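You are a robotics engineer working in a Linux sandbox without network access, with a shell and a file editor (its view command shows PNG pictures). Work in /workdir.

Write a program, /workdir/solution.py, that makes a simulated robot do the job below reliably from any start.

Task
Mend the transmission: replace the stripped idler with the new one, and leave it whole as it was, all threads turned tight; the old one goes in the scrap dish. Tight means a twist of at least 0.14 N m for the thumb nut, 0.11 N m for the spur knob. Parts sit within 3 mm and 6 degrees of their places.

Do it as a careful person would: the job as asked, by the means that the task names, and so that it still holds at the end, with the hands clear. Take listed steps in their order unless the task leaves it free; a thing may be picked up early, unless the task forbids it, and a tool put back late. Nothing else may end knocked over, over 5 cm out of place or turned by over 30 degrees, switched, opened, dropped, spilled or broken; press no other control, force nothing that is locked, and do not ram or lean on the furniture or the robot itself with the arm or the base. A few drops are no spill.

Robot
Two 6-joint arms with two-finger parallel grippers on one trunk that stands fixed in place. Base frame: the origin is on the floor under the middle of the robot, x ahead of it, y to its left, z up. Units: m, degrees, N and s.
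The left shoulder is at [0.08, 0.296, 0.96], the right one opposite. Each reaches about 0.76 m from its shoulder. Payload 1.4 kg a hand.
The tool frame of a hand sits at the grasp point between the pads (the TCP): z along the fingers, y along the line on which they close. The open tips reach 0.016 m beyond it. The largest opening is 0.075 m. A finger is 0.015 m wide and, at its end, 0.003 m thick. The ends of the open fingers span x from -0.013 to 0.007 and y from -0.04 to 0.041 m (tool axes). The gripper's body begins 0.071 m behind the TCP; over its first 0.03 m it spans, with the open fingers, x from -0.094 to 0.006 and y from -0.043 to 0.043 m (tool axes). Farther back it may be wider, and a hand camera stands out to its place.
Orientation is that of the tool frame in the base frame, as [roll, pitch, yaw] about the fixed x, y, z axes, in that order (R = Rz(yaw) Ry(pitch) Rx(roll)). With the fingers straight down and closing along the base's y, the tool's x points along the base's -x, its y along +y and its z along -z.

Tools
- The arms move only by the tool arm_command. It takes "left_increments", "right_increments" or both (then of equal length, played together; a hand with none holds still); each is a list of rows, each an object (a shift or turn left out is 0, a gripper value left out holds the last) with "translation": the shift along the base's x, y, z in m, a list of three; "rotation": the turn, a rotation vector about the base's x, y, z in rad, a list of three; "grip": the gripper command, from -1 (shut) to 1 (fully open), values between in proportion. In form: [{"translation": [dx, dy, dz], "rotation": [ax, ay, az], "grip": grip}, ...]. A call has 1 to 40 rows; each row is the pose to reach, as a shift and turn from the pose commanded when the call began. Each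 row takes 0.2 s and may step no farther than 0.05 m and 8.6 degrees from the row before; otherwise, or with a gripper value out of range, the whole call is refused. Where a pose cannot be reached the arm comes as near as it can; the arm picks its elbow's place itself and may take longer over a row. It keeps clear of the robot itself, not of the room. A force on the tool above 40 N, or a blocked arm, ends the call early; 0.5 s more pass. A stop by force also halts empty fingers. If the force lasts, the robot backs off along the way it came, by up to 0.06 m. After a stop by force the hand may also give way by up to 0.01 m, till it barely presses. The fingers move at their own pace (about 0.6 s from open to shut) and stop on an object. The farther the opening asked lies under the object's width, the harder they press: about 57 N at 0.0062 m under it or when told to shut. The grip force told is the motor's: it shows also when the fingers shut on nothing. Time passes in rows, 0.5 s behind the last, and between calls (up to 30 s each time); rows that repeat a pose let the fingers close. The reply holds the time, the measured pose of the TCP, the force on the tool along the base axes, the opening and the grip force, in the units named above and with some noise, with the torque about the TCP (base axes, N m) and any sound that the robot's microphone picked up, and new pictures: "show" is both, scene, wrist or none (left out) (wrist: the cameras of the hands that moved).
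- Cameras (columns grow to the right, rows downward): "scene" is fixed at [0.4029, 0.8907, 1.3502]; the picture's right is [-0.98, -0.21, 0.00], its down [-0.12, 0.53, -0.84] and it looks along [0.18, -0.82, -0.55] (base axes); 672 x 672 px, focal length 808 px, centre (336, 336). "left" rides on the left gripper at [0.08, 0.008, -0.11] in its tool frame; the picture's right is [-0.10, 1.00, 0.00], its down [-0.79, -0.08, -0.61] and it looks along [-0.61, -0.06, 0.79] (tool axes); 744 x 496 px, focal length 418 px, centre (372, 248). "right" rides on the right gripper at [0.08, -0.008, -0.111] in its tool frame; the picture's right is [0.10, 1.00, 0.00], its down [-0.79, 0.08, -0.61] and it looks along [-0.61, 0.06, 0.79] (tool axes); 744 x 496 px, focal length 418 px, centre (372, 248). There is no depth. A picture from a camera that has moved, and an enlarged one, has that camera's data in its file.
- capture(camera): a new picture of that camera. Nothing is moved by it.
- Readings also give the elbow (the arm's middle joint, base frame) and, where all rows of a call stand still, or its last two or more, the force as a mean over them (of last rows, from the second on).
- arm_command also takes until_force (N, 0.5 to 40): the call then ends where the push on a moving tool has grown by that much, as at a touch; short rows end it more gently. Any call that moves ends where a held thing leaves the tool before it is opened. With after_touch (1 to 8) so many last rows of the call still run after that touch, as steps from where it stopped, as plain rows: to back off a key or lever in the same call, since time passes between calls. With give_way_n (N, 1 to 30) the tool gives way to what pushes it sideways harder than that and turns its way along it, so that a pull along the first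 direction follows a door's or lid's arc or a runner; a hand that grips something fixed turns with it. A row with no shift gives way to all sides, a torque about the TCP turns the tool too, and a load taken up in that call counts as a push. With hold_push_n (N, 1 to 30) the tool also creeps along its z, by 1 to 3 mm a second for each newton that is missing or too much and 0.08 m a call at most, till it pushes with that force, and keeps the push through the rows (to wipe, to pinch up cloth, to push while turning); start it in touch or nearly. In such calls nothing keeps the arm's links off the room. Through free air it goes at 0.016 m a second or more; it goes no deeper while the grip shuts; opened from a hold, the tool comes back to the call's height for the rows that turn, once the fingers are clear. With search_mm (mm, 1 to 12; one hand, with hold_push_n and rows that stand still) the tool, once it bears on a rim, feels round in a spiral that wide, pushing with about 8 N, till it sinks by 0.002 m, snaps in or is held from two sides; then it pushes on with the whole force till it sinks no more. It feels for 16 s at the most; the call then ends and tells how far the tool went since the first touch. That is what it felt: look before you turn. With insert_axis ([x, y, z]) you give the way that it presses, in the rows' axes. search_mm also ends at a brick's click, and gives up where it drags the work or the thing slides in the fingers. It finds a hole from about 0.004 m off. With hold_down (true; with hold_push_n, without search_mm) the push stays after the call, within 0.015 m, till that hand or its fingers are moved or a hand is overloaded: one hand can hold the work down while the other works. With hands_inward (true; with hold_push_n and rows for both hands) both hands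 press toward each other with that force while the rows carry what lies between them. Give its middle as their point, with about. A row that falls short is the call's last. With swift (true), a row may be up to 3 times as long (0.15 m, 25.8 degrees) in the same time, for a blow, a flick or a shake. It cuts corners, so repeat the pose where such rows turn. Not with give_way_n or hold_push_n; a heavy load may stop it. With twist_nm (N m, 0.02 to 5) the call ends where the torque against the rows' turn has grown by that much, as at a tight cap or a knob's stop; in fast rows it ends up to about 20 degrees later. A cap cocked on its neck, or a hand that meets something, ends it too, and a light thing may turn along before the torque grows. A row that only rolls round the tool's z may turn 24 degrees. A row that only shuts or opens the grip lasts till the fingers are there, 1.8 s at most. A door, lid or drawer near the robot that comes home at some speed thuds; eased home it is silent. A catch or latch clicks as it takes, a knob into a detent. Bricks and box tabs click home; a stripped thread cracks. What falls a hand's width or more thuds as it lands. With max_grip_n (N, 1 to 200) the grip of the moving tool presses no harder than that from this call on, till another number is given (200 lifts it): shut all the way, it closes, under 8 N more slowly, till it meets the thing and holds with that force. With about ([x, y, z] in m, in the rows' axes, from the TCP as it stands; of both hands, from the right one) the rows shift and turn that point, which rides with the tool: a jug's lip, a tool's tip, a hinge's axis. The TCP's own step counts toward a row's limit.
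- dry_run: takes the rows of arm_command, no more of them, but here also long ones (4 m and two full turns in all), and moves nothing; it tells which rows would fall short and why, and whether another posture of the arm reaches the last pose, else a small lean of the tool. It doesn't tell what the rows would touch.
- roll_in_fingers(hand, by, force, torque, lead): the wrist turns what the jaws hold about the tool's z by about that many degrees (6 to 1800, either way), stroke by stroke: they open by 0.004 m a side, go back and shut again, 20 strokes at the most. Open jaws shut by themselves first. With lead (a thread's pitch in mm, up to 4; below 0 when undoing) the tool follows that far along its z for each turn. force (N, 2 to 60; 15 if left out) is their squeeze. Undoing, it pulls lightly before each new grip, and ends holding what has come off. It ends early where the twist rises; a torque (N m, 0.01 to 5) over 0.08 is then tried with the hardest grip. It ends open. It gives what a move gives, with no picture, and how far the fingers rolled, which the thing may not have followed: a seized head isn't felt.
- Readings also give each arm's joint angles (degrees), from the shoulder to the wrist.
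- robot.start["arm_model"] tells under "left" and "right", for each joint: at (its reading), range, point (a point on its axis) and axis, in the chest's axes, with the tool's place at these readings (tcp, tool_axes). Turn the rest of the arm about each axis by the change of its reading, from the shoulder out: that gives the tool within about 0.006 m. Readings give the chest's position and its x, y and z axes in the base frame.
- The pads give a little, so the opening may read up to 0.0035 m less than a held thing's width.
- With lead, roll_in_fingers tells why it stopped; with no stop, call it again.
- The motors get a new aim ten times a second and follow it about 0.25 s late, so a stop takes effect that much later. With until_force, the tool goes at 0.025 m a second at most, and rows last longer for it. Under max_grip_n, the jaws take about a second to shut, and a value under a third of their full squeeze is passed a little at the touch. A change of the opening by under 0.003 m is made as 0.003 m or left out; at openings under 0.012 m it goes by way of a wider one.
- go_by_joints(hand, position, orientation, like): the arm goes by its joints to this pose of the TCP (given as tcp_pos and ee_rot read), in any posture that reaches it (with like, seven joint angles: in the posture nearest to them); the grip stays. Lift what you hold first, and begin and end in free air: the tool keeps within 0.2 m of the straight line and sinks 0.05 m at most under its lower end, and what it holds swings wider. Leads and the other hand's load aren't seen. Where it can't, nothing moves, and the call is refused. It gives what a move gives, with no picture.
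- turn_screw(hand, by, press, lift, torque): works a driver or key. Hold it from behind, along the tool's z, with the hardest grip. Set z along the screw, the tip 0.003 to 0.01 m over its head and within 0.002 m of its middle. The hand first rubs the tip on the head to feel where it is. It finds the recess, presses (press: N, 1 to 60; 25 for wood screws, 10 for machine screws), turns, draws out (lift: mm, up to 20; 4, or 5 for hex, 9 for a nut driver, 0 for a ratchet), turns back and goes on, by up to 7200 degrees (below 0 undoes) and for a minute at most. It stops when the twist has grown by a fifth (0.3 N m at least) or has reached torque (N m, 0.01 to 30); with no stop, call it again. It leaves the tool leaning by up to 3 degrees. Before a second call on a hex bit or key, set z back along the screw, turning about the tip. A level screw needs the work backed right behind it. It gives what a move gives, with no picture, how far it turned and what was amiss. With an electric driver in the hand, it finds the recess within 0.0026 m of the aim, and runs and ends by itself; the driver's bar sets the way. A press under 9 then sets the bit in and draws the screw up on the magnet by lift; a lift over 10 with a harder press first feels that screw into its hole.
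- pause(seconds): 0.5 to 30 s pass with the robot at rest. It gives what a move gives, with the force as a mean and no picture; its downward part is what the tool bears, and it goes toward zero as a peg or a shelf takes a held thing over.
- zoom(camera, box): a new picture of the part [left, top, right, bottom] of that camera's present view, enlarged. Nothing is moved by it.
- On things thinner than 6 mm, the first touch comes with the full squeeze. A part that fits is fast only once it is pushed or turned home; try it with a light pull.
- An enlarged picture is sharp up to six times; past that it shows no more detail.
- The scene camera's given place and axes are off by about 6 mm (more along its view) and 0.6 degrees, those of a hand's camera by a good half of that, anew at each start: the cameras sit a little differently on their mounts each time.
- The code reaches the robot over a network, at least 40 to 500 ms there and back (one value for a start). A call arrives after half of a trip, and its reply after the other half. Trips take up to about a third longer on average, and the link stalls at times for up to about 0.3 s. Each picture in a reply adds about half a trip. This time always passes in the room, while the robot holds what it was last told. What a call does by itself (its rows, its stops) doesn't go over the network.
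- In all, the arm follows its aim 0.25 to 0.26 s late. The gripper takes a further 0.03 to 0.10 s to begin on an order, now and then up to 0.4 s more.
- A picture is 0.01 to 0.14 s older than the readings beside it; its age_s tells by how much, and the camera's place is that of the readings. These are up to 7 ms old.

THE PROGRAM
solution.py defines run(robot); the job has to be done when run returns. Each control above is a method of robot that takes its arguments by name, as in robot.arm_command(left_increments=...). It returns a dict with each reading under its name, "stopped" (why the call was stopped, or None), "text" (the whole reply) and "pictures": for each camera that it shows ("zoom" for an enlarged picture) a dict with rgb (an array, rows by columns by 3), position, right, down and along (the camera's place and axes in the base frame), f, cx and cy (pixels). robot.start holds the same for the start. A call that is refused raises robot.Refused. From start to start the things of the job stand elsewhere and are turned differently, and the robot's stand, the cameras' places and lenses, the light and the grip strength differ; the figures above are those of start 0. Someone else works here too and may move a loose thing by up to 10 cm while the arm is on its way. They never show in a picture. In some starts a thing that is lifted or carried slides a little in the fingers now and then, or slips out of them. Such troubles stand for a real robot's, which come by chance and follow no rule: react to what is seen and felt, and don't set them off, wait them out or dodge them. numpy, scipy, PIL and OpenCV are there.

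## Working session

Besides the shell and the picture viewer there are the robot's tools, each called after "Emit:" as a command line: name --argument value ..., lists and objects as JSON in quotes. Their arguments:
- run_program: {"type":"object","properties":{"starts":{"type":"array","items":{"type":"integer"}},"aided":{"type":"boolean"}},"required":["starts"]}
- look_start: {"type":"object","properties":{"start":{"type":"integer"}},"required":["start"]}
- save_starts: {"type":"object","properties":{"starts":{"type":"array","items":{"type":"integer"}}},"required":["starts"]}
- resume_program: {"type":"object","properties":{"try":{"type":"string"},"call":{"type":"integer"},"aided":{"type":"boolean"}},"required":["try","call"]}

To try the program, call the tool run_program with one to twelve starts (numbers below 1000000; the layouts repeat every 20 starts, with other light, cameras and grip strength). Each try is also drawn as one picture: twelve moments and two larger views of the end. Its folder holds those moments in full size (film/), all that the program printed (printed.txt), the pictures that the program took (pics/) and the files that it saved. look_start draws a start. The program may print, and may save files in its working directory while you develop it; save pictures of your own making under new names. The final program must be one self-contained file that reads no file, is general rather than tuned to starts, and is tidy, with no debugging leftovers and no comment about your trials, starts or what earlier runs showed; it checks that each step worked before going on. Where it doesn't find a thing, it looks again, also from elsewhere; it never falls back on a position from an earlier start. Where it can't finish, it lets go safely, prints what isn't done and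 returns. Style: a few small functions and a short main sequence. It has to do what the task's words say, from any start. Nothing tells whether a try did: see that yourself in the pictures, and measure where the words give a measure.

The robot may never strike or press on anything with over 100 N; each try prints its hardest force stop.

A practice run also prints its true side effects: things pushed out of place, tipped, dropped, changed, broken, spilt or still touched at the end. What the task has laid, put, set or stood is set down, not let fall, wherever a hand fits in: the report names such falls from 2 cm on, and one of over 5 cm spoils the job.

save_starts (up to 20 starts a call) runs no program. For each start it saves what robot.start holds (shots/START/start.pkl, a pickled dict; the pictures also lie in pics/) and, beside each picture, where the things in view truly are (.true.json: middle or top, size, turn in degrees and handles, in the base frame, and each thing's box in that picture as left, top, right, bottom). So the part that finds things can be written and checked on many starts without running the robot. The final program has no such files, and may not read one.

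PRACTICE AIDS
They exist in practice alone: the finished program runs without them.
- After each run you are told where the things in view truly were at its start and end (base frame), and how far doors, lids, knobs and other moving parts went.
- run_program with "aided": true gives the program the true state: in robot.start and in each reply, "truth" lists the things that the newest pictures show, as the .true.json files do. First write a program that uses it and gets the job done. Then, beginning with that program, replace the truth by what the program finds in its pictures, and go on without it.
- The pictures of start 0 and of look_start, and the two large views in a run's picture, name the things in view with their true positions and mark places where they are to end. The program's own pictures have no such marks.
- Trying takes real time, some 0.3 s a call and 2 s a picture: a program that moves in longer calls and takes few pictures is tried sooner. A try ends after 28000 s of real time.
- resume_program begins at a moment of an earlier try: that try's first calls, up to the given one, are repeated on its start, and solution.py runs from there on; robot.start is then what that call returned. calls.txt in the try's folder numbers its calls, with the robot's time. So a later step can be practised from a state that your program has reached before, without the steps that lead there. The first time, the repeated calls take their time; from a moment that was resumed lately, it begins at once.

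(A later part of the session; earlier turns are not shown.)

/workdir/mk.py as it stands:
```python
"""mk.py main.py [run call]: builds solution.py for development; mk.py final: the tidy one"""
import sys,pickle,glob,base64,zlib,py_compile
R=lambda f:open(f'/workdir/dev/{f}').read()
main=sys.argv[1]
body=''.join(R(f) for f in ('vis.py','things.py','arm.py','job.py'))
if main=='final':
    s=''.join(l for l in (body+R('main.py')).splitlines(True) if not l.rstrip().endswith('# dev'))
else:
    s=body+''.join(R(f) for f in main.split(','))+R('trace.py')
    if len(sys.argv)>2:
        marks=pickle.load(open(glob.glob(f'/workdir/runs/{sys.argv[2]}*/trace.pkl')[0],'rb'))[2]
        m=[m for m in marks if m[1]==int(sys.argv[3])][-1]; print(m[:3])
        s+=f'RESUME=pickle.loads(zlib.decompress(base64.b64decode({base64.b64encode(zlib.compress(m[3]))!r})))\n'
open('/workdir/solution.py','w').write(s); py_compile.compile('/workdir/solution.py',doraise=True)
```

Emit:
resume_program --try "097_start207" --call 774 --aided true

```text
start 207: the program ran to its end; ended at 2495 s after 872 calls; force stops 0; side effects: none; picture: runs/101_start207/film.png
truly, at the start (base frame, m): idler middle [0.324, -0.003, 0.749], turned 34.0 degrees; transmission cover middle [0.36, 0.152, 0.775], turned -90.0 degrees; spur gear middle [0.36, 0.182, 0.796], turned -90.0 degrees; thumb nut middle [0.36, 0.222, 0.793], turned -90.0 degrees; thumb nut middle [0.36, 0.082, 0.793], turned -90.0 degrees; spur knob middle [0.36, 0.182, 0.81], turned -90.0 degrees; gear scrap top [0.462, -0.045, 0.744], turned -99.0 degrees; scrap dish middle [0.462, -0.045, 0.752], turned -99.0 degrees; leaflet middle [0.639, 0.171, 0.873], turned -87.0 degrees
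truly, at the end (base frame, m): transmission cover middle [0.36, 0.152, 0.775], turned -90.0 degrees; spur gear middle [0.36, 0.182, 0.796], turned -88.0 degrees; thumb nut middle [0.36, 0.222, 0.793], turned -51.0 degrees; thumb nut middle [0.36, 0.082, 0.793], turned -175.0 degrees; spur knob middle [0.344, 0.307, 0.747], turned 135.0 degrees; stripped idler middle [0.464, -0.049, 0.753], turned -34.0 degrees; gear scrap top [0.462, -0.045, 0.744], turned -99.0 degrees
 hand out of reach, approached as far as the arm can: row 14 (row 14: joint 4 at it
[1396] MISHAP the left arm fell short 
[1449] text: left hand out of reach, approached as far as the arm can: row 14 (row 14: joint 4 at it
[1449] MISHAP the left arm fell short 
[1497] text: left hand out of reach, approached as far as the arm can: row 14 (row 14: joint 4 at it
[1497] MISHAP the left arm fell short 
[1544] text: left hand out of reach, approached as far as the arm can: row 14 (row 14: joint 4 at it
[1544] MISHAP the left arm fell short 
[1627] text: left hand out of reach, approached as far as the arm can: row 14 (row 14: joint 4 at it
[1627] MISHAP the left arm fell short 
FAILED at step 20
```

```bash
cd /workdir; grep -vE '^\[[0-9]+\] (#|  feel)' runs/101_start207/log.txt | cut -c1-210 | grep -v 'truth top' | head -75
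```

```text
[774] == step 18
[774] pick spur gear left 20 -101.4
[776] seen spur gear [-1.8 -1.4 -0.2 -0.1 -0.  -0.2] err [-0.1 -0.4 -0.2] yaw -10.0 tilt 0
[793] grip spur gear | l t1489 pads [-106.6  -14.8   15.2] lag [ 2.6 -7.1  2.8] 5.1 F [0.7 0.2 3.4] Tz 0.00 w 16.3 sq 53.7
[794] == holding spur gear
[796] in hand spur gear 0.0 [-1.1 -0.1 -0.3  0.3  0.2 -0.8] err [ 1.8  4.1 -0.9] yaw 110.0 tilt 1
[805] down spur gear [-25.6 219.9  -0.8] [14.7 10.8  6.6  2.5 -0.9 -1.2 -1.7] | l t1504 pads [-24.1 220.3  14.8] lag [ 0.2 -2.1  2.9] 4.8 F [0.7 0.3 1.1] Tz 0.02 w 16.3 sq 53.8
[807] pick spur gear left -35 139.0
[809] seen spur gear [-3.5  2.2 -0.9  0.2 -0.1 -0.6] err [-2.1  2.2 -0.9] yaw 111.0 tilt 0
[823] grip spur gear | l t1525 pads [-31.8 220.5  15.9] lag [ 0.5 -5.1  3.5] 2.9 F [ 0.7  0.9 -0.4] Tz 0.00 w 16.3 sq 53.8
[824] == holding spur gear
[825] text: left hand out of reach, approached as far as the arm can: row 22 (row 22: joint 4 at its end (1 is at the shoulder); short by 0.006 m and 2.0 degrees)
Trouble: the left arm fell short
[825] MISHAP the left arm fell short | l t1531 pads [-121.4 -127.2  106.9] lag [0. 0. 0.] 0.0 F [-3.7  4.3  0.9] Tz 0.07 w 16.3 sq 54.0
[830] == recovered
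[831] text: left hand out of reach, approached as far as the arm can: row 2 (row 2: joint 4 at its end (1 is at the shoulder); short by 0.006 m and 5.0 degrees)
Trouble: the left arm fell short
[831] MISHAP the left arm fell short | l t1535 pads [-119.4 -123.4  107.2] lag [0. 0. 0.] -0.0 F [ 4.3 -4.5 -1. ] Tz 0.09 w 16.3 sq 54.6
[836] == recovered
[838] in hand spur gear 0.0 [-2.5 -2.2 -0.8 -0.9  0.9 -2.7] err [-2.7  0.9 -1.6] yaw 14.0 tilt 1
[839] park spur gear [-90. 110.   0.] 45.0 49.1
[848] down spur gear [-95.  105.9  -1. ] [14.  10.1  5.6  1.7 -0.8 -1.1 -1.7 -2. ] | l t1550 pads [-91.7 108.8  16.4] lag [-4.3 -3.5  3.7] 0.5 F [ 3.1 -0.8 -3. ] Tz 0.05 w 16.3 sq 53.6
[850] pick spur gear left 20 -77.2
[852] seen spur gear [ 2.7 -2.7  0.7 -0.1 -0.3  0. ] err [ 2.6 -1.8  0.7] yaw 15.0 tilt 0
[858] grip spur gear | l t1564 pads [-90.4 102.4  15.9] lag [ 2.1 -0.1  2.9] -0.1 F [-1.1 -0.4  5. ] Tz 0.03 w 16.3 sq 54.1
[859] == holding spur gear
[861] in hand spur gear 0.0 [ 0.6  0.7 -0.6  0.4  0.2 -1.3] err [5.8 2.5 0.5] yaw 120.0 tilt 0
[869] down spur gear [-24.1 219.7   0.4] [14.4  9.9  5.8  1.9 -0.  -0.3] | l t1578 pads [-23.8 219.6  16.2] lag [ 0.3 -0.1  2.2] 0.0 F [ 0.2 -1.3  2.3] Tz 0.03 w 16.3 sq 53.8
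[871] pick spur gear left -35 148.7
[873] swing [-0.9  1.5 -0.5]
[875] seen spur gear [-3.8  0.3  1.9 -0.4  0.7 -0.7] err [1.1 3.1 1.9] yaw 120.0 tilt 0
[880] grip spur gear | l t1592 pads [-25.7 217.1  18.6] lag [ 2.  -2.7  3.2] -0.2 F [-0.1  0.9  0.5] Tz 0.02 w 16.0 sq 54.0
[881] == holding spur gear
[882] text: left hand out of reach, approached as far as the arm can: row 22 (row 22: joint 4 at its end (1 is at the shoulder); short by 0.006 m and 2.0 degrees)
Trouble: the left arm fell short
[882] MISHAP the left arm fell short | l t1598 pads [-124.1 -124.5  105.8] lag [0. 0. 0.] 0.0 F [ 1.7 -0.7 -0.7] Tz 0.11 w 16.0 sq 53.4
[887] == recovered
[891] MISHAP? not made out in hand spur gear
[892] park spur gear [-90. 110.   0.] 45.0 42.0
[900] down spur gear [-90.9 109.   -0.3] [13.1  9.5  4.7  1.5 -0.7 -1.  -0.8] | l t1614 pads [-93.2 106.7  16.5] lag [-0.8 -0.8  2.7] 0.2 F [ 2.4  0.5 -2.1] Tz -0.02 w 16.0 sq 54.5
[902] pick spur gear left 20 -74.6
[904] seen spur gear [-0.6 -9.8  0.5 -0.1 -0.5 -2.1] err [ 3.5 -2.8  0.5] yaw 15.0 tilt 0
[918] grip spur gear | l t1635 pads [-90.1  98.4  16. ] lag [6.7 0.8 3. ] 0.2 F [-0.5  0.5  3.4] Tz -0.05 w 16.3 sq 53.7
[919] == holding spur gear
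[921] in hand spur gear 0.0 [ 0.   0.4 -0.1  0.8  0.2 -1.5] err [5.8 2.9 0.5] yaw 120.0 tilt 0
[930] down spur gear [-23.9 219.2   0.2] [14.6  9.6  5.7  1.8  0.  -0.4 -0.6] | l t1650 pads [-23.  219.5  15.9] lag [ 0.5 -0.2  3.1] 0.0 F [-1.8 -0.5  5.6] Tz -0.01 w 16.3 sq 54.2
[932] pick spur gear left -35 88.7
[934] seen spur gear [-4.4  0.3  0.1  0.8  0.4 -0.2] err [1.8 1.4 0.1] yaw 121.0 tilt 0
[939] grip spur gear | l t1661 pads [-27.9 217.8  16.2] lag [ 0.3 -1.6  2.8] 0.1 F [-0.4 -0.9  1.2] Tz -0.01 w 16.3 sq 54.2
[940] == holding spur gear
[941] text: left hand out of reach, approached as far as the arm can: row 16 (row 16: joint 4 at its end (1 is at the shoulder); short by 0.004 m and 1.0 degrees)
Trouble: the left arm fell short
[941] MISHAP the left arm fell short | l t1666 pads [-123.8 -129.1  104.1] lag [0. 0. 0.] 0.0 F [-6.4  6.7 -0.1] Tz -0.02 w 16.3 sq 54.1
[946] == recovered
[948] in hand spur gear 0.0 [-2.9 -1.5 -1.5 -0.6  1.3 -1.8] err [ 0.5 -0.8 -2.6] yaw 61.0 tilt 1
[949] park spur gear [-75. 140.   0.] 30.0 56.0
[958] down spur gear [-80.8 136.7  -1.8] [13.6 10.1  5.6  2.1 -1.3 -1.7 -2.1 -2.5] | l t1682 pads [-79.2 137.4  15.7] lag [-5.  -2.9  3.4] 0.3 F [ 1.7  0.3 -1.4] Tz 0.03 w 16.3 sq 53.9
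[960] pick spur gear left 20 88.4
[962] seen spur gear [ 3.5  1.2 -0.6 -0.2  0.1 -0.4] err [ 2.7  1.9 -0.6] yaw 60.0 tilt 0
[969] grip spur gear | l t1696 pads [-76.9 137.1  14.9] lag [ 1.5 -2.   2.8] 0.2 F [-0.2 -0.3  3. ] Tz 0.02 w 16.3 sq 53.9
[970] == holding spur gear
[972] in hand spur gear 0.0 [-0.2  0.1 -0.1 -0.4  0.6 -2.4] err [6.1 3.6 0.2] yaw 14.0 tilt 1
[981] down spur gear [-22.8 218.7   0.1] [13.1  9.   5.7  1.8 -0.3 -0.4 -0.8] | l t1708 pads [-23.4 218.   15.7] lag [ 1.4 -0.5  3.1] -0.3 F [-0.2 -1.7  2.5] Tz -0.02 w 16.3 sq 54.0
[983] pick spur gear left -35 102.4
[985] seen spur gear [-3.7 -0.2  0.3  0.6  0.4 -0.2] err [1.6 1.5 0.3] yaw 14.0 tilt 0
[990] grip spur gear | l t1721 pads [-26.  216.7  16.1] lag [ 0.4 -1.7  2.6] 0.3 F [1.1 0.  0.4] Tz 0.02 w 16.3 sq 53.6
[991] == holding spur gear
[992] text: left hand out of reach, approached as far as the arm can: row 18 (row 18: joint 4 at its end (1 is at the shoulder); short by 0.005 m and 1.0 degrees)
Trouble: the left arm fell short
[992] MISHAP the left arm fell short | l t1726 pads [-123.2 -127.   105.6] lag [0. 0. 0.] 0.0 F [-6.5  6.   0.1] Tz 0.07 w 16.3 sq 54.4
[997] == recovered
[999] in hand spur gear 0.0 [-3.3 -1.8 -1.6 -1.   1.3 -1.3] err [ 1.2 -0.2 -2.1] yaw -59.0 tilt 0
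[1000] park spur gear [-75. 140.   0.] 30.0 53.0
[1009] down spur gear [-80.8 137.2  -1.6] [13.9 11.2  6.1  2.  -1.6 -1.8 -2.1 -2.6] | l t1742 pads [-79.1 138.   15.8] lag [-5.1 -2.5  3.7] 0.2 F [ 1.  1. -1.] Tz 0.01 w 16.3 sq 53.9
[1011] pick spur gear right 40 88.5
```

```bash
cd /workdir; grep -vE '^\[[0-9]+\] (#|  feel)' runs/101_start207/log.txt | grep -E '== step|pick |truth (spur|thumb)|found|MISHAP|leant|turn over' | cut -c1-150 | sed -n 22,75p
```

```text
[1112] found spur gear [-173.5 -131.1    0. ] 102.4 0.0 err [-0.5 -1.1 -0. ] yaw -103.0 tilt 0
[1117] pick spur gear right -30 -17.6
[1141] pick spur gear right 20 44.4
[1165] pick spur gear left 20 -90.1
[1203] == step 20
[1203] pick spur knob right 20 60.0
[1228] pick spur knob left 20 -45.0
[1248] pick spur knob left -35 75.0
[1257] MISHAP the left arm fell short | l t2045 pads [-125.  -144.2  104. ] lag [0. 0. 0.] 0.0 F [ 3.1 -4.1 -1. ] Tz -0.02 w 22.8 sq 54.2
[1275] pick spur knob left 20 -75.0
[1305] pick spur knob left -35 75.0
[1313] MISHAP the left arm fell short | l t2110 pads [-123.6 -142.1  106.1] lag [0. 0. 0.] -0.0 F [-5.3  3.9  0.7] Tz 0.04 w 22.1 sq 53.9
[1331] pick spur knob right 40 45.0
[1359] pick spur knob left 20 -60.0
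[1388] pick spur knob left -35 75.0
[1396] MISHAP the left arm fell short | l t2211 pads [-124.7 -143.3  103.4] lag [0. 0. 0.] -0.0 F [ 2.6 -1.7  0.4] Tz 0.07 w 22.1 sq 54.2
[1414] pick spur knob left 20 75.0
[1435] pick spur knob left -35 75.0
[1449] MISHAP the left arm fell short | l t2269 pads [-123.9 -142.2  103.7] lag [0. 0. 0.] -0.0 F [-6.6  7.   0.2] Tz -0.03 w 22.8 sq 53.3
[1467] pick spur knob left 20 -75.0
[1487] pick spur knob left -35 75.0
[1497] MISHAP the left arm fell short | l t2328 pads [-125.3 -142.8  104.9] lag [0. 0. 0.] -0.0 F [-1.   0.4 -0.3] Tz 0.00 w 22.1 sq 54.4
[1515] pick spur knob left 15 75.0
[1536] pick spur knob left -35 75.0
[1544] MISHAP the left arm fell short | l t2382 pads [-125.6 -141.4  103.9] lag [0. 0. 0.] -0.0 F [-7.7  7.1  0.6] Tz 0.03 w 22.1 sq 54.3
[1568] pick spur knob left 0 -45.0
[1598] pick spur knob left 10 -75.0
[1619] pick spur knob left -35 75.0
[1627] MISHAP the left arm fell short | l t2472 pads [-124.6 -139.9  105.4] lag [0. 0. 0.] -0.0 F [-1.6  1.3 -1. ] Tz 0.03 w 22.8 sq 54.4
```

```bash
cd /workdir; python3 mk.py final; wc -l solution.py; awk 'length>120' solution.py; grep -nE 'say\(|truths|checkpoint|trace\(|# dev|err\(|open\(' solution.py; python3 -m pyflakes solution.py 2>/dev/null; python3 -c "import solution"; mkdir -p bak/dev14; cp dev/{vis,things,arm,job,main}.py bak/dev14/; cp solution.py bak/final_102.py; diff bak/final_086.py solution.py
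```

```text
1545 solution.py
310,311c310,311
<             ring = (cv2.dilate((labels == label).astype(np.uint8), kernel, iterations=3) > mask) & seen
<             if not on_wood or 2 * np.isin(colours[ring], (WOOD, BRASS)).sum() > ring.sum():
---
>             ring = colours[(cv2.dilate((labels == label).astype(np.uint8), kernel, iterations=3) > mask) & seen]
>             if not on_wood or 2 * np.isin(ring, (WOOD, BRASS)).sum() > (ring != BLACK).sum():  # black may be shadow
416a417
> NEAREST = 0.235  # how far ahead the tool has room to lean and turn
423a425
> WRIST = np.array(list(product((-130, -115, -100), range(-80, 81, 10), (-105, -120, -135, -150)))) * MM  # with a margin
504c506
<         if (points[:, 0] - [0.235, *np.where(points[1:, 2] < 0.89, TRUNK, 0.135)]).min() < self.caution:
---
>         if (points[:, 0] - [NEAREST, *np.where(points[1:, 2] < 0.89, TRUNK, 0.135)]).min() < self.caution:
659,660c661,672
< def unstretched(arm, hand):
<     """The pose, drawn toward the shoulder as far as it takes to keep the elbow bent: a straight arm swings and jams."""
---
> def drawn_back(hand, by=0.07):
>     return hand @ pose(-by * Z)
> 
> 
> def off_trunk(arm, hand):
>     """The pose, moved ahead if it is high and would bring the hand against the trunk."""
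>     return shifted(hand, X * max(0, NEAREST - (arm.box @ hand)[0, 3])) if apply(hand, GRASP)[2] > 0.06 else hand
> 
> 
> def roomy(arm, hand):
>     """The pose, kept off the trunk and near enough for the elbow to stay bent: a straight arm swings and jams."""
>     hand = off_trunk(arm, hand)
667c679
<     arm.go(unstretched(arm, raised(arm.aim, height)), speed=speed)
---
>     arm.go(roomy(arm, raised(arm.aim, height)), speed=speed)
677,678c689,690
<     start = unstretched(arm, raised(arm.aim))
<     return (arm.box @ hand @ arm.lens)[0, 3] > TRUNK and arm.could_run(start, raised(hand), *sides)
---
>     way = roomy(arm, raised(arm.aim)), off_trunk(arm, raised(hand)), shifted(hand, 0.03 * Z)
>     return (arm.box @ hand @ arm.lens)[0, 3] > TRUNK and arm.could_run(*way, *sides)
686c698
<     start, *onward = (unstretched(arm, hand) for hand in (start, moved(near, gap(near, far) / 2), end, target))
---
>     start, *onward = (roomy(arm, hand) for hand in (start, moved(near, gap(near, far) / 2), end, target))
887c899,900
<     outline = np.vstack([finger_edges(opening)[::4, :3], BODY, CAMERA, np.linspace(GRASP, arm.lens[:3, 3], 30)[4:]])
---
>     view = np.linspace(GRASP, arm.lens[:3, 3], 30)[4:]
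>     outline = np.vstack([finger_edges(opening)[::4, :3], BODY, WRIST, CAMERA, view])
905c918
<     edge = [(arm, lean) for lean in (0, -15, -30, 40, 10, 30, 45) for arm in bench.arms]
---
>     edge = [(arm, lean) for lean in (0, -15, -30, -35, -40, 40, 10, 30, 45) for arm in bench.arms]
985,989c998,1004
<     """Looks how the part now sits in the fingers, and tells whether it was made out."""
<     place = inspect(arm, arm.part, arm.load, (2 * MM, 0.05), 6 * MM, GREY)
<     if place is not None:
<         arm.held = inv(arm.tool) @ place
<     return place is not None
---
>     """Looks how the part now sits in the fingers, and tells whether that is about as it was gripped."""
>     for slide in (0, 7 * MM, 14 * MM):
>         place = inspect(arm, arm.part, shifted(arm.load, -slide * Z), (2 * MM, 0.05), 6 * MM, GREY)
>         if place is not None:
>             arm.held = inv(arm.tool) @ place
>             return not slide
>     return False
1007a1023,1024
>     if not choices and isinstance(part, Spur):  # the fingers can also turn it until they have its flats
>         choices = best_stances(bench, takers, part, part.place[:3, 3])
1019c1036
<     arm.go(unstretched(arm, shifted(arm.aim, 0.03 * Z)))
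---
>     arm.go(roomy(arm, drawn_back(arm.aim, 0.035) if arm.lean < 0 else shifted(arm.aim, 0.03 * Z)))
1172a1190
>     bench.left.caution = bench.right.caution = 0.  # the next attempt may go to the very edge of reach
1185,1188d1202
< def drawn_back(hand, by=0.07):
<     return hand @ pose(-by * Z)
< 
< 
1411,1412c1425,1426
<         if part.twist or part.teeth and stuck:
<             sight(bench, arm)
---
>         if part.twist or stuck:
>             (glimpse if part.oblong else sight)(bench, arm)
```

Emit:
run_program --starts '[208,209,210,211,212,213,214,215,216,217,218,219]' --aided false

```text
start 208: the program ran to its end; ended at 1630 s after 754 calls; force stops 0; side effects: none; picture: runs/102_start208/film.png
truly, at the start (base frame, m): idler middle [0.283, 0.011, 0.749], turned 175.0 degrees; transmission cover middle [0.41, 0.202, 0.775], turned -90.0 degrees; spur gear middle [0.41, 0.232, 0.796], turned -90.0 degrees; thumb nut middle [0.41, 0.272, 0.793], turned -90.0 degrees; thumb nut middle [0.41, 0.132, 0.793], turned -90.0 degrees; spur knob middle [0.41, 0.232, 0.81], turned -90.0 degrees; gear scrap top [0.4, 0.007, 0.744], turned -24.0 degrees; scrap dish middle [0.4, 0.007, 0.752], turned -24.0 degrees; leaflet middle [0.627, 0.219, 0.873], turned -85.0 degrees
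truly, at the end (base frame, m): transmission cover middle [0.41, 0.203, 0.775], turned -90.0 degrees; spur gear middle [0.41, 0.232, 0.796], turned -89.0 degrees; thumb nut middle [0.41, 0.272, 0.793], turned -44.0 degrees; thumb nut middle [0.41, 0.132, 0.793], turned 179.0 degrees; spur knob middle [0.41, 0.232, 0.81], turned -27.0 degrees; stripped idler middle [0.403, 0.005, 0.753], turned -32.0 degrees; gear scrap top [0.401, 0.006, 0.744], turned -24.0 degrees; leaflet middle [0.627, 0.219, 0.873], turned -85.0 degrees

start 209: the program ran to its end; ended at 1748 s after 738 calls; force stops 0; side effects: none; picture: runs/102_start209/film.png
truly, at the start (base frame, m): idler middle [0.394, 0.073, 0.749], turned -170.0 degrees; transmission cover middle [0.41, 0.202, 0.775], turned -90.0 degrees; spur gear middle [0.41, 0.232, 0.796], turned -90.0 degrees; thumb nut middle [0.41, 0.272, 0.793], turned -90.0 degrees; thumb nut middle [0.41, 0.132, 0.793], turned -90.0 degrees; spur knob middle [0.41, 0.232, 0.81], turned -90.0 degrees; gear scrap top [0.357, -0.076, 0.744], turned 175.0 degrees; scrap dish middle [0.357, -0.076, 0.752], turned 175.0 degrees; leaflet middle [0.653, 0.194, 0.873], turned -89.0 degrees
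truly, at the end (base frame, m): transmission cover middle [0.41, 0.202, 0.775], turned -90.0 degrees; spur gear middle [0.41, 0.232, 0.796], turned -88.0 degrees; thumb nut middle [0.41, 0.272, 0.793], turned -42.0 degrees; thumb nut middle [0.41, 0.132, 0.793], turned 177.0 degrees; spur knob middle [0.41, 0.232, 0.81], turned -155.0 degrees; stripped idler middle [0.362, -0.08, 0.753], turned -33.0 degrees; gear scrap top [0.357, -0.076, 0.744], turned 175.0 degrees; scrap dish middle [0.357, -0.076, 0.752], turned 175.0 degrees

start 210: the program ran to its end; ended at 1715 s after 880 calls; force stops 0; side effects: none; picture: runs/102_start210/film.png
truly, at the start (base frame, m): idler middle [0.545, -0.096, 0.749], turned -59.0 degrees; transmission cover middle [0.51, 0.052, 0.775], turned -90.0 degrees; spur gear middle [0.51, 0.082, 0.796], turned -90.0 degrees; thumb nut middle [0.51, 0.122, 0.793], turned -90.0 degrees; thumb nut middle [0.51, -0.018, 0.793], turned -90.0 degrees; spur knob middle [0.51, 0.082, 0.81], turned -90.0 degrees; gear scrap top [0.534, -0.265, 0.744], turned -66.0 degrees; scrap dish middle [0.534, -0.265, 0.752], turned -66.0 degrees
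truly, at the end (base frame, m): transmission cover middle [0.51, 0.052, 0.775], turned -90.0 degrees; spur gear middle [0.51, 0.082, 0.796], turned -88.0 degrees; thumb nut middle [0.51, 0.122, 0.793], turned -36.0 degrees; thumb nut middle [0.51, -0.018, 0.793], turned -110.0 degrees; spur knob middle [0.51, 0.082, 0.81], turned -145.0 degrees; stripped idler middle [0.539, -0.264, 0.753], turned -63.0 degrees; gear scrap top [0.534, -0.265, 0.744], turned -66.0 degrees; scrap dish middle [0.534, -0.265, 0.752], turned -66.0 degrees

start 211: the program ran to its end; ended at 1753 s after 910 calls; force stops 0; side effects: none; picture: runs/102_start211/film.png
truly, at the start (base frame, m): idler middle [0.611, -0.005, 0.749], turned -132.0 degrees; transmission cover middle [0.56, 0.152, 0.775], turned -90.0 degrees; spur gear middle [0.56, 0.182, 0.796], turned -90.0 degrees; thumb nut middle [0.56, 0.222, 0.793], turned -90.0 degrees; thumb nut middle [0.56, 0.082, 0.793], turned -90.0 degrees; spur knob middle [0.56, 0.182, 0.81], turned -90.0 degrees; gear scrap top [0.501, -0.125, 0.744], turned -103.0 degrees; scrap dish middle [0.501, -0.125, 0.752], turned -103.0 degrees
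truly, at the end (base frame, m): transmission cover middle [0.561, 0.151, 0.775], turned -90.0 degrees; spur gear middle [0.56, 0.182, 0.796], turned -89.0 degrees; thumb nut middle [0.56, 0.222, 0.793], turned -46.0 degrees; thumb nut middle [0.56, 0.082, 0.793], turned -115.0 degrees; spur knob middle [0.56, 0.182, 0.81], turned -156.0 degrees; stripped idler middle [0.507, -0.124, 0.753], turned -48.0 degrees; gear scrap top [0.502, -0.125, 0.744], turned -103.0 degrees; scrap dish middle [0.502, -0.125, 0.752], turned -103.0 degrees

start 212: the program ran to its end; ended at 1583 s after 768 calls; force stops 0; side effects: none; picture: runs/102_start212/film.png
truly, at the start (base frame, m): idler middle [0.247, 0.083, 0.749], turned -60.0 degrees; transmission cover middle [0.41, 0.202, 0.775], turned -90.0 degrees; spur gear middle [0.41, 0.232, 0.796], turned -90.0 degrees; thumb nut middle [0.41, 0.272, 0.793], turned -90.0 degrees; thumb nut middle [0.41, 0.132, 0.793], turned -90.0 degrees; spur knob middle [0.41, 0.232, 0.81], turned -90.0 degrees; gear scrap top [0.389, -0.059, 0.744], turned -88.0 degrees; scrap dish middle [0.389, -0.059, 0.752], turned -88.0 degrees
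truly, at the end (base frame, m): transmission cover middle [0.411, 0.201, 0.775], turned -90.0 degrees; spur gear middle [0.41, 0.232, 0.796], turned -88.0 degrees; thumb nut middle [0.41, 0.272, 0.793], turned -44.0 degrees; thumb nut middle [0.41, 0.132, 0.793], turned -38.0 degrees; spur knob middle [0.41, 0.232, 0.81], turned -25.0 degrees; stripped idler middle [0.394, -0.063, 0.753], turned -33.0 degrees; gear scrap top [0.389, -0.059, 0.744], turned -88.0 degrees

start 213: the program ran to its end; ended at 2017 s after 940 calls; force stops 0; side effects: none; picture: runs/102_start213/film.png
truly, at the start (base frame, m): idler middle [0.301, 0.028, 0.749], turned -29.0 degrees; transmission cover middle [0.51, 0.052, 0.775], turned -90.0 degrees; spur gear middle [0.51, 0.082, 0.796], turned -90.0 degrees; thumb nut middle [0.51, 0.122, 0.793], turned -90.0 degrees; thumb nut middle [0.51, -0.018, 0.793], turned -90.0 degrees; spur knob middle [0.51, 0.082, 0.81], turned -90.0 degrees; gear scrap top [0.392, -0.148, 0.744], turned -89.0 degrees; scrap dish middle [0.392, -0.148, 0.752], turned -89.0 degrees
truly, at the end (base frame, m): transmission cover middle [0.511, 0.051, 0.775], turned -90.0 degrees; spur gear middle [0.51, 0.082, 0.796], turned -88.0 degrees; thumb nut middle [0.51, 0.122, 0.793], turned -35.0 degrees; thumb nut middle [0.51, -0.018, 0.793], turned -124.0 degrees; spur knob middle [0.51, 0.082, 0.81], turned -143.0 degrees; stripped idler middle [0.397, -0.148, 0.753], turned -48.0 degrees; gear scrap top [0.392, -0.148, 0.744], turned -89.0 degrees; scrap dish middle [0.392, -0.148, 0.752], turned -89.0 degrees

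start 214: the program ran to its end; ended at 1589 s after 793 calls; force stops 0; side effects: none; picture: runs/102_start214/film.png
truly, at the start (base frame, m): idler middle [0.486, -0.082, 0.749], turned -120.0 degrees; transmission cover middle [0.51, 0.202, 0.775], turned -90.0 degrees; spur gear middle [0.51, 0.232, 0.796], turned -90.0 degrees; thumb nut middle [0.51, 0.272, 0.793], turned -90.0 degrees; thumb nut middle [0.51, 0.132, 0.793], turned -90.0 degrees; spur knob middle [0.51, 0.232, 0.81], turned -90.0 degrees; gear scrap top [0.647, -0.078, 0.744], turned -55.0 degrees; leaflet middle [0.697, 0.335, 0.873], turned -79.0 degrees; scrap dish middle [0.647, -0.078, 0.752], turned -55.0 degrees
truly, at the end (base frame, m): transmission cover middle [0.511, 0.202, 0.775], turned -90.0 degrees; spur gear middle [0.51, 0.232, 0.796], turned -88.0 degrees; thumb nut middle [0.51, 0.272, 0.793], turned -37.0 degrees; thumb nut middle [0.51, 0.132, 0.793], turned -167.0 degrees; spur knob middle [0.51, 0.232, 0.81], turned -150.0 degrees; stripped idler middle [0.654, -0.078, 0.753], turned -45.0 degrees; gear scrap top [0.647, -0.078, 0.744], turned -55.0 degrees

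start 215: the program ran to its end; ended at 1702 s after 785 calls; force stops 0; side effects: none; picture: runs/102_start215/film.png
truly, at the start (base frame, m): idler middle [0.319, 0.121, 0.749], turned 6.0 degrees; transmission cover middle [0.41, 0.252, 0.775], turned -90.0 degrees; spur gear middle [0.41, 0.282, 0.796], turned -90.0 degrees; thumb nut middle [0.41, 0.322, 0.793], turned -90.0 degrees; thumb nut middle [0.41, 0.182, 0.793], turned -90.0 degrees; spur knob middle [0.41, 0.282, 0.81], turned -90.0 degrees; gear scrap top [0.341, -0.007, 0.744], turned -100.0 degrees; scrap dish middle [0.341, -0.007, 0.752], turned -100.0 degrees; leaflet middle [0.669, 0.292, 0.873], turned -109.0 degrees
truly, at the end (base frame, m): transmission cover middle [0.41, 0.252, 0.775], turned -90.0 degrees; spur gear middle [0.411, 0.282, 0.796], turned -28.0 degrees; thumb nut middle [0.41, 0.322, 0.793], turned -39.0 degrees; thumb nut middle [0.41, 0.182, 0.793], turned 178.0 degrees; spur knob middle [0.41, 0.282, 0.81], turned -26.0 degrees; stripped idler middle [0.346, -0.013, 0.753], turned -35.0 degrees; gear scrap top [0.341, -0.007, 0.744], turned -100.0 degrees; leaflet middle [0.669, 0.292, 0.873], turned -109.0 degrees

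start 216: the program ran to its end; ended at 1734 s after 738 calls; force stops 0; side effects: none; picture: runs/102_start216/film.png
truly, at the start (base frame, m): idler middle [0.637, 0.087, 0.749], turned -51.0 degrees; transmission cover middle [0.51, 0.202, 0.775], turned -90.0 degrees; spur gear middle [0.51, 0.232, 0.796], turned -90.0 degrees; thumb nut middle [0.51, 0.272, 0.793], turned -90.0 degrees; thumb nut middle [0.51, 0.132, 0.793], turned -90.0 degrees; spur knob middle [0.51, 0.232, 0.81], turned -90.0 degrees; gear scrap top [0.422, -0.015, 0.744], turned -148.0 degrees; scrap dish middle [0.422, -0.015, 0.752], turned -148.0 degrees
truly, at the end (base frame, m): transmission cover middle [0.51, 0.202, 0.775], turned -90.0 degrees; spur gear middle [0.51, 0.233, 0.796], turned -89.0 degrees; thumb nut middle [0.51, 0.272, 0.793], turned -41.0 degrees; thumb nut middle [0.51, 0.132, 0.793], turned -37.0 degrees; spur knob middle [0.51, 0.232, 0.81], turned -10.0 degrees; stripped idler middle [0.425, -0.02, 0.753], turned -34.0 degrees; gear scrap top [0.422, -0.015, 0.744], turned -148.0 degrees

start 217: the program ran to its end; ended at 1651 s after 744 calls; force stops 0; side effects: none; picture: runs/102_start217/film.png
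truly, at the start (base frame, m): idler middle [0.475, -0.024, 0.749], turned 135.0 degrees; transmission cover middle [0.41, 0.152, 0.775], turned -90.0 degrees; spur gear middle [0.41, 0.182, 0.796], turned -90.0 degrees; thumb nut middle [0.41, 0.222, 0.793], turned -90.0 degrees; thumb nut middle [0.41, 0.082, 0.793], turned -90.0 degrees; spur knob middle [0.41, 0.182, 0.81], turned -90.0 degrees; gear scrap top [0.329, -0.097, 0.744], turned -86.0 degrees; scrap dish middle [0.329, -0.097, 0.752], turned -86.0 degrees; leaflet middle [0.705, 0.116, 0.873], turned -101.0 degrees
truly, at the end (base frame, m): transmission cover middle [0.41, 0.151, 0.775], turned -90.0 degrees; spur gear middle [0.409, 0.182, 0.796], turned -88.0 degrees; thumb nut middle [0.41, 0.222, 0.793], turned -37.0 degrees; thumb nut middle [0.41, 0.082, 0.793], turned -36.0 degrees; spur knob middle [0.41, 0.182, 0.81], turned -145.0 degrees; stripped idler middle [0.333, -0.103, 0.753], turned -48.0 degrees; gear scrap top [0.33, -0.098, 0.744], turned -86.0 degrees; scrap dish middle [0.33, -0.098, 0.752], turned -86.0 degrees

start 218: the program ran to its end; ended at 1566 s after 811 calls; force stops 0; side effects: none; picture: runs/102_start218/film.png
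truly, at the start (base frame, m): idler middle [0.467, -0.032, 0.749], turned -162.0 degrees; transmission cover middle [0.46, 0.202, 0.775], turned -90.0 degrees; spur gear middle [0.46, 0.232, 0.796], turned -90.0 degrees; thumb nut middle [0.46, 0.272, 0.793], turned -90.0 degrees; thumb nut middle [0.46, 0.132, 0.793], turned -90.0 degrees; spur knob middle [0.46, 0.232, 0.81], turned -90.0 degrees; gear scrap top [0.306, 0.076, 0.744], turned 54.0 degrees; scrap dish middle [0.306, 0.076, 0.752], turned 54.0 degrees
truly, at the end (base frame, m): transmission cover middle [0.46, 0.202, 0.775], turned -90.0 degrees; spur gear middle [0.461, 0.232, 0.796], turned -88.0 degrees; thumb nut middle [0.46, 0.272, 0.793], turned -37.0 degrees; thumb nut middle [0.46, 0.132, 0.793], turned 179.0 degrees; spur knob middle [0.46, 0.232, 0.81], turned -146.0 degrees; stripped idler middle [0.308, 0.071, 0.753], turned -33.0 degrees; gear scrap top [0.307, 0.075, 0.744], turned 54.0 degrees; scrap dish middle [0.307, 0.075, 0.752], turned 54.0 degrees

start 219: the program ran to its end; ended at 1717 s after 714 calls; force stops 0; side effects: none; picture: runs/102_start219/film.png
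truly, at the start (base frame, m): idler middle [0.495, 0.158, 0.749], turned -149.0 degrees; transmission cover middle [0.36, 0.152, 0.775], turned -90.0 degrees; spur gear middle [0.36, 0.182, 0.796], turned -90.0 degrees; thumb nut middle [0.36, 0.222, 0.793], turned -90.0 degrees; thumb nut middle [0.36, 0.082, 0.793], turned -90.0 degrees; spur knob middle [0.36, 0.182, 0.81], turned -90.0 degrees; gear scrap top [0.337, -0.056, 0.744], turned 111.0 degrees; scrap dish middle [0.337, -0.056, 0.752], turned 111.0 degrees; leaflet middle [0.642, 0.23, 0.873], turned -94.0 degrees
truly, at the end (base frame, m): transmission cover middle [0.361, 0.151, 0.775], turned -90.0 degrees; spur gear middle [0.36, 0.181, 0.796], turned -88.0 degrees; thumb nut middle [0.36, 0.222, 0.793], turned 178.0 degrees; thumb nut middle [0.36, 0.082, 0.793], turned 179.0 degrees; spur knob middle [0.36, 0.182, 0.81], turned -150.0 degrees; stripped idler middle [0.341, -0.063, 0.753], turned -31.0 degrees; gear scrap top [0.338, -0.057, 0.744], turned 111.0 degrees; leaflet middle [0.642, 0.23, 0.873], turned -94.0 degrees
```

```bash
cd /workdir; for d in runs/102_*; do echo "$d: $(grep -c . $d/printed.txt) lines"; cut -c1-200 $d/printed.txt; done; python3 - <<'EOF'
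from PIL import Image
import glob
ims=[Image.open(f) for f in sorted(glob.glob('runs/102_*/film.png'))]
print(ims[0].size)
EOF
```

```text
runs/102_start208: 0 lines
runs/102_start209: 0 lines
runs/102_start210: 0 lines
runs/102_start211: 0 lines
runs/102_start212: 0 lines
runs/102_start213: 0 lines
runs/102_start214: 0 lines
runs/102_start215: 0 lines
runs/102_start216: 0 lines
runs/102_start217: 0 lines
runs/102_start218: 0 lines
runs/102_start219: 0 lines
(1280, 1000)
```

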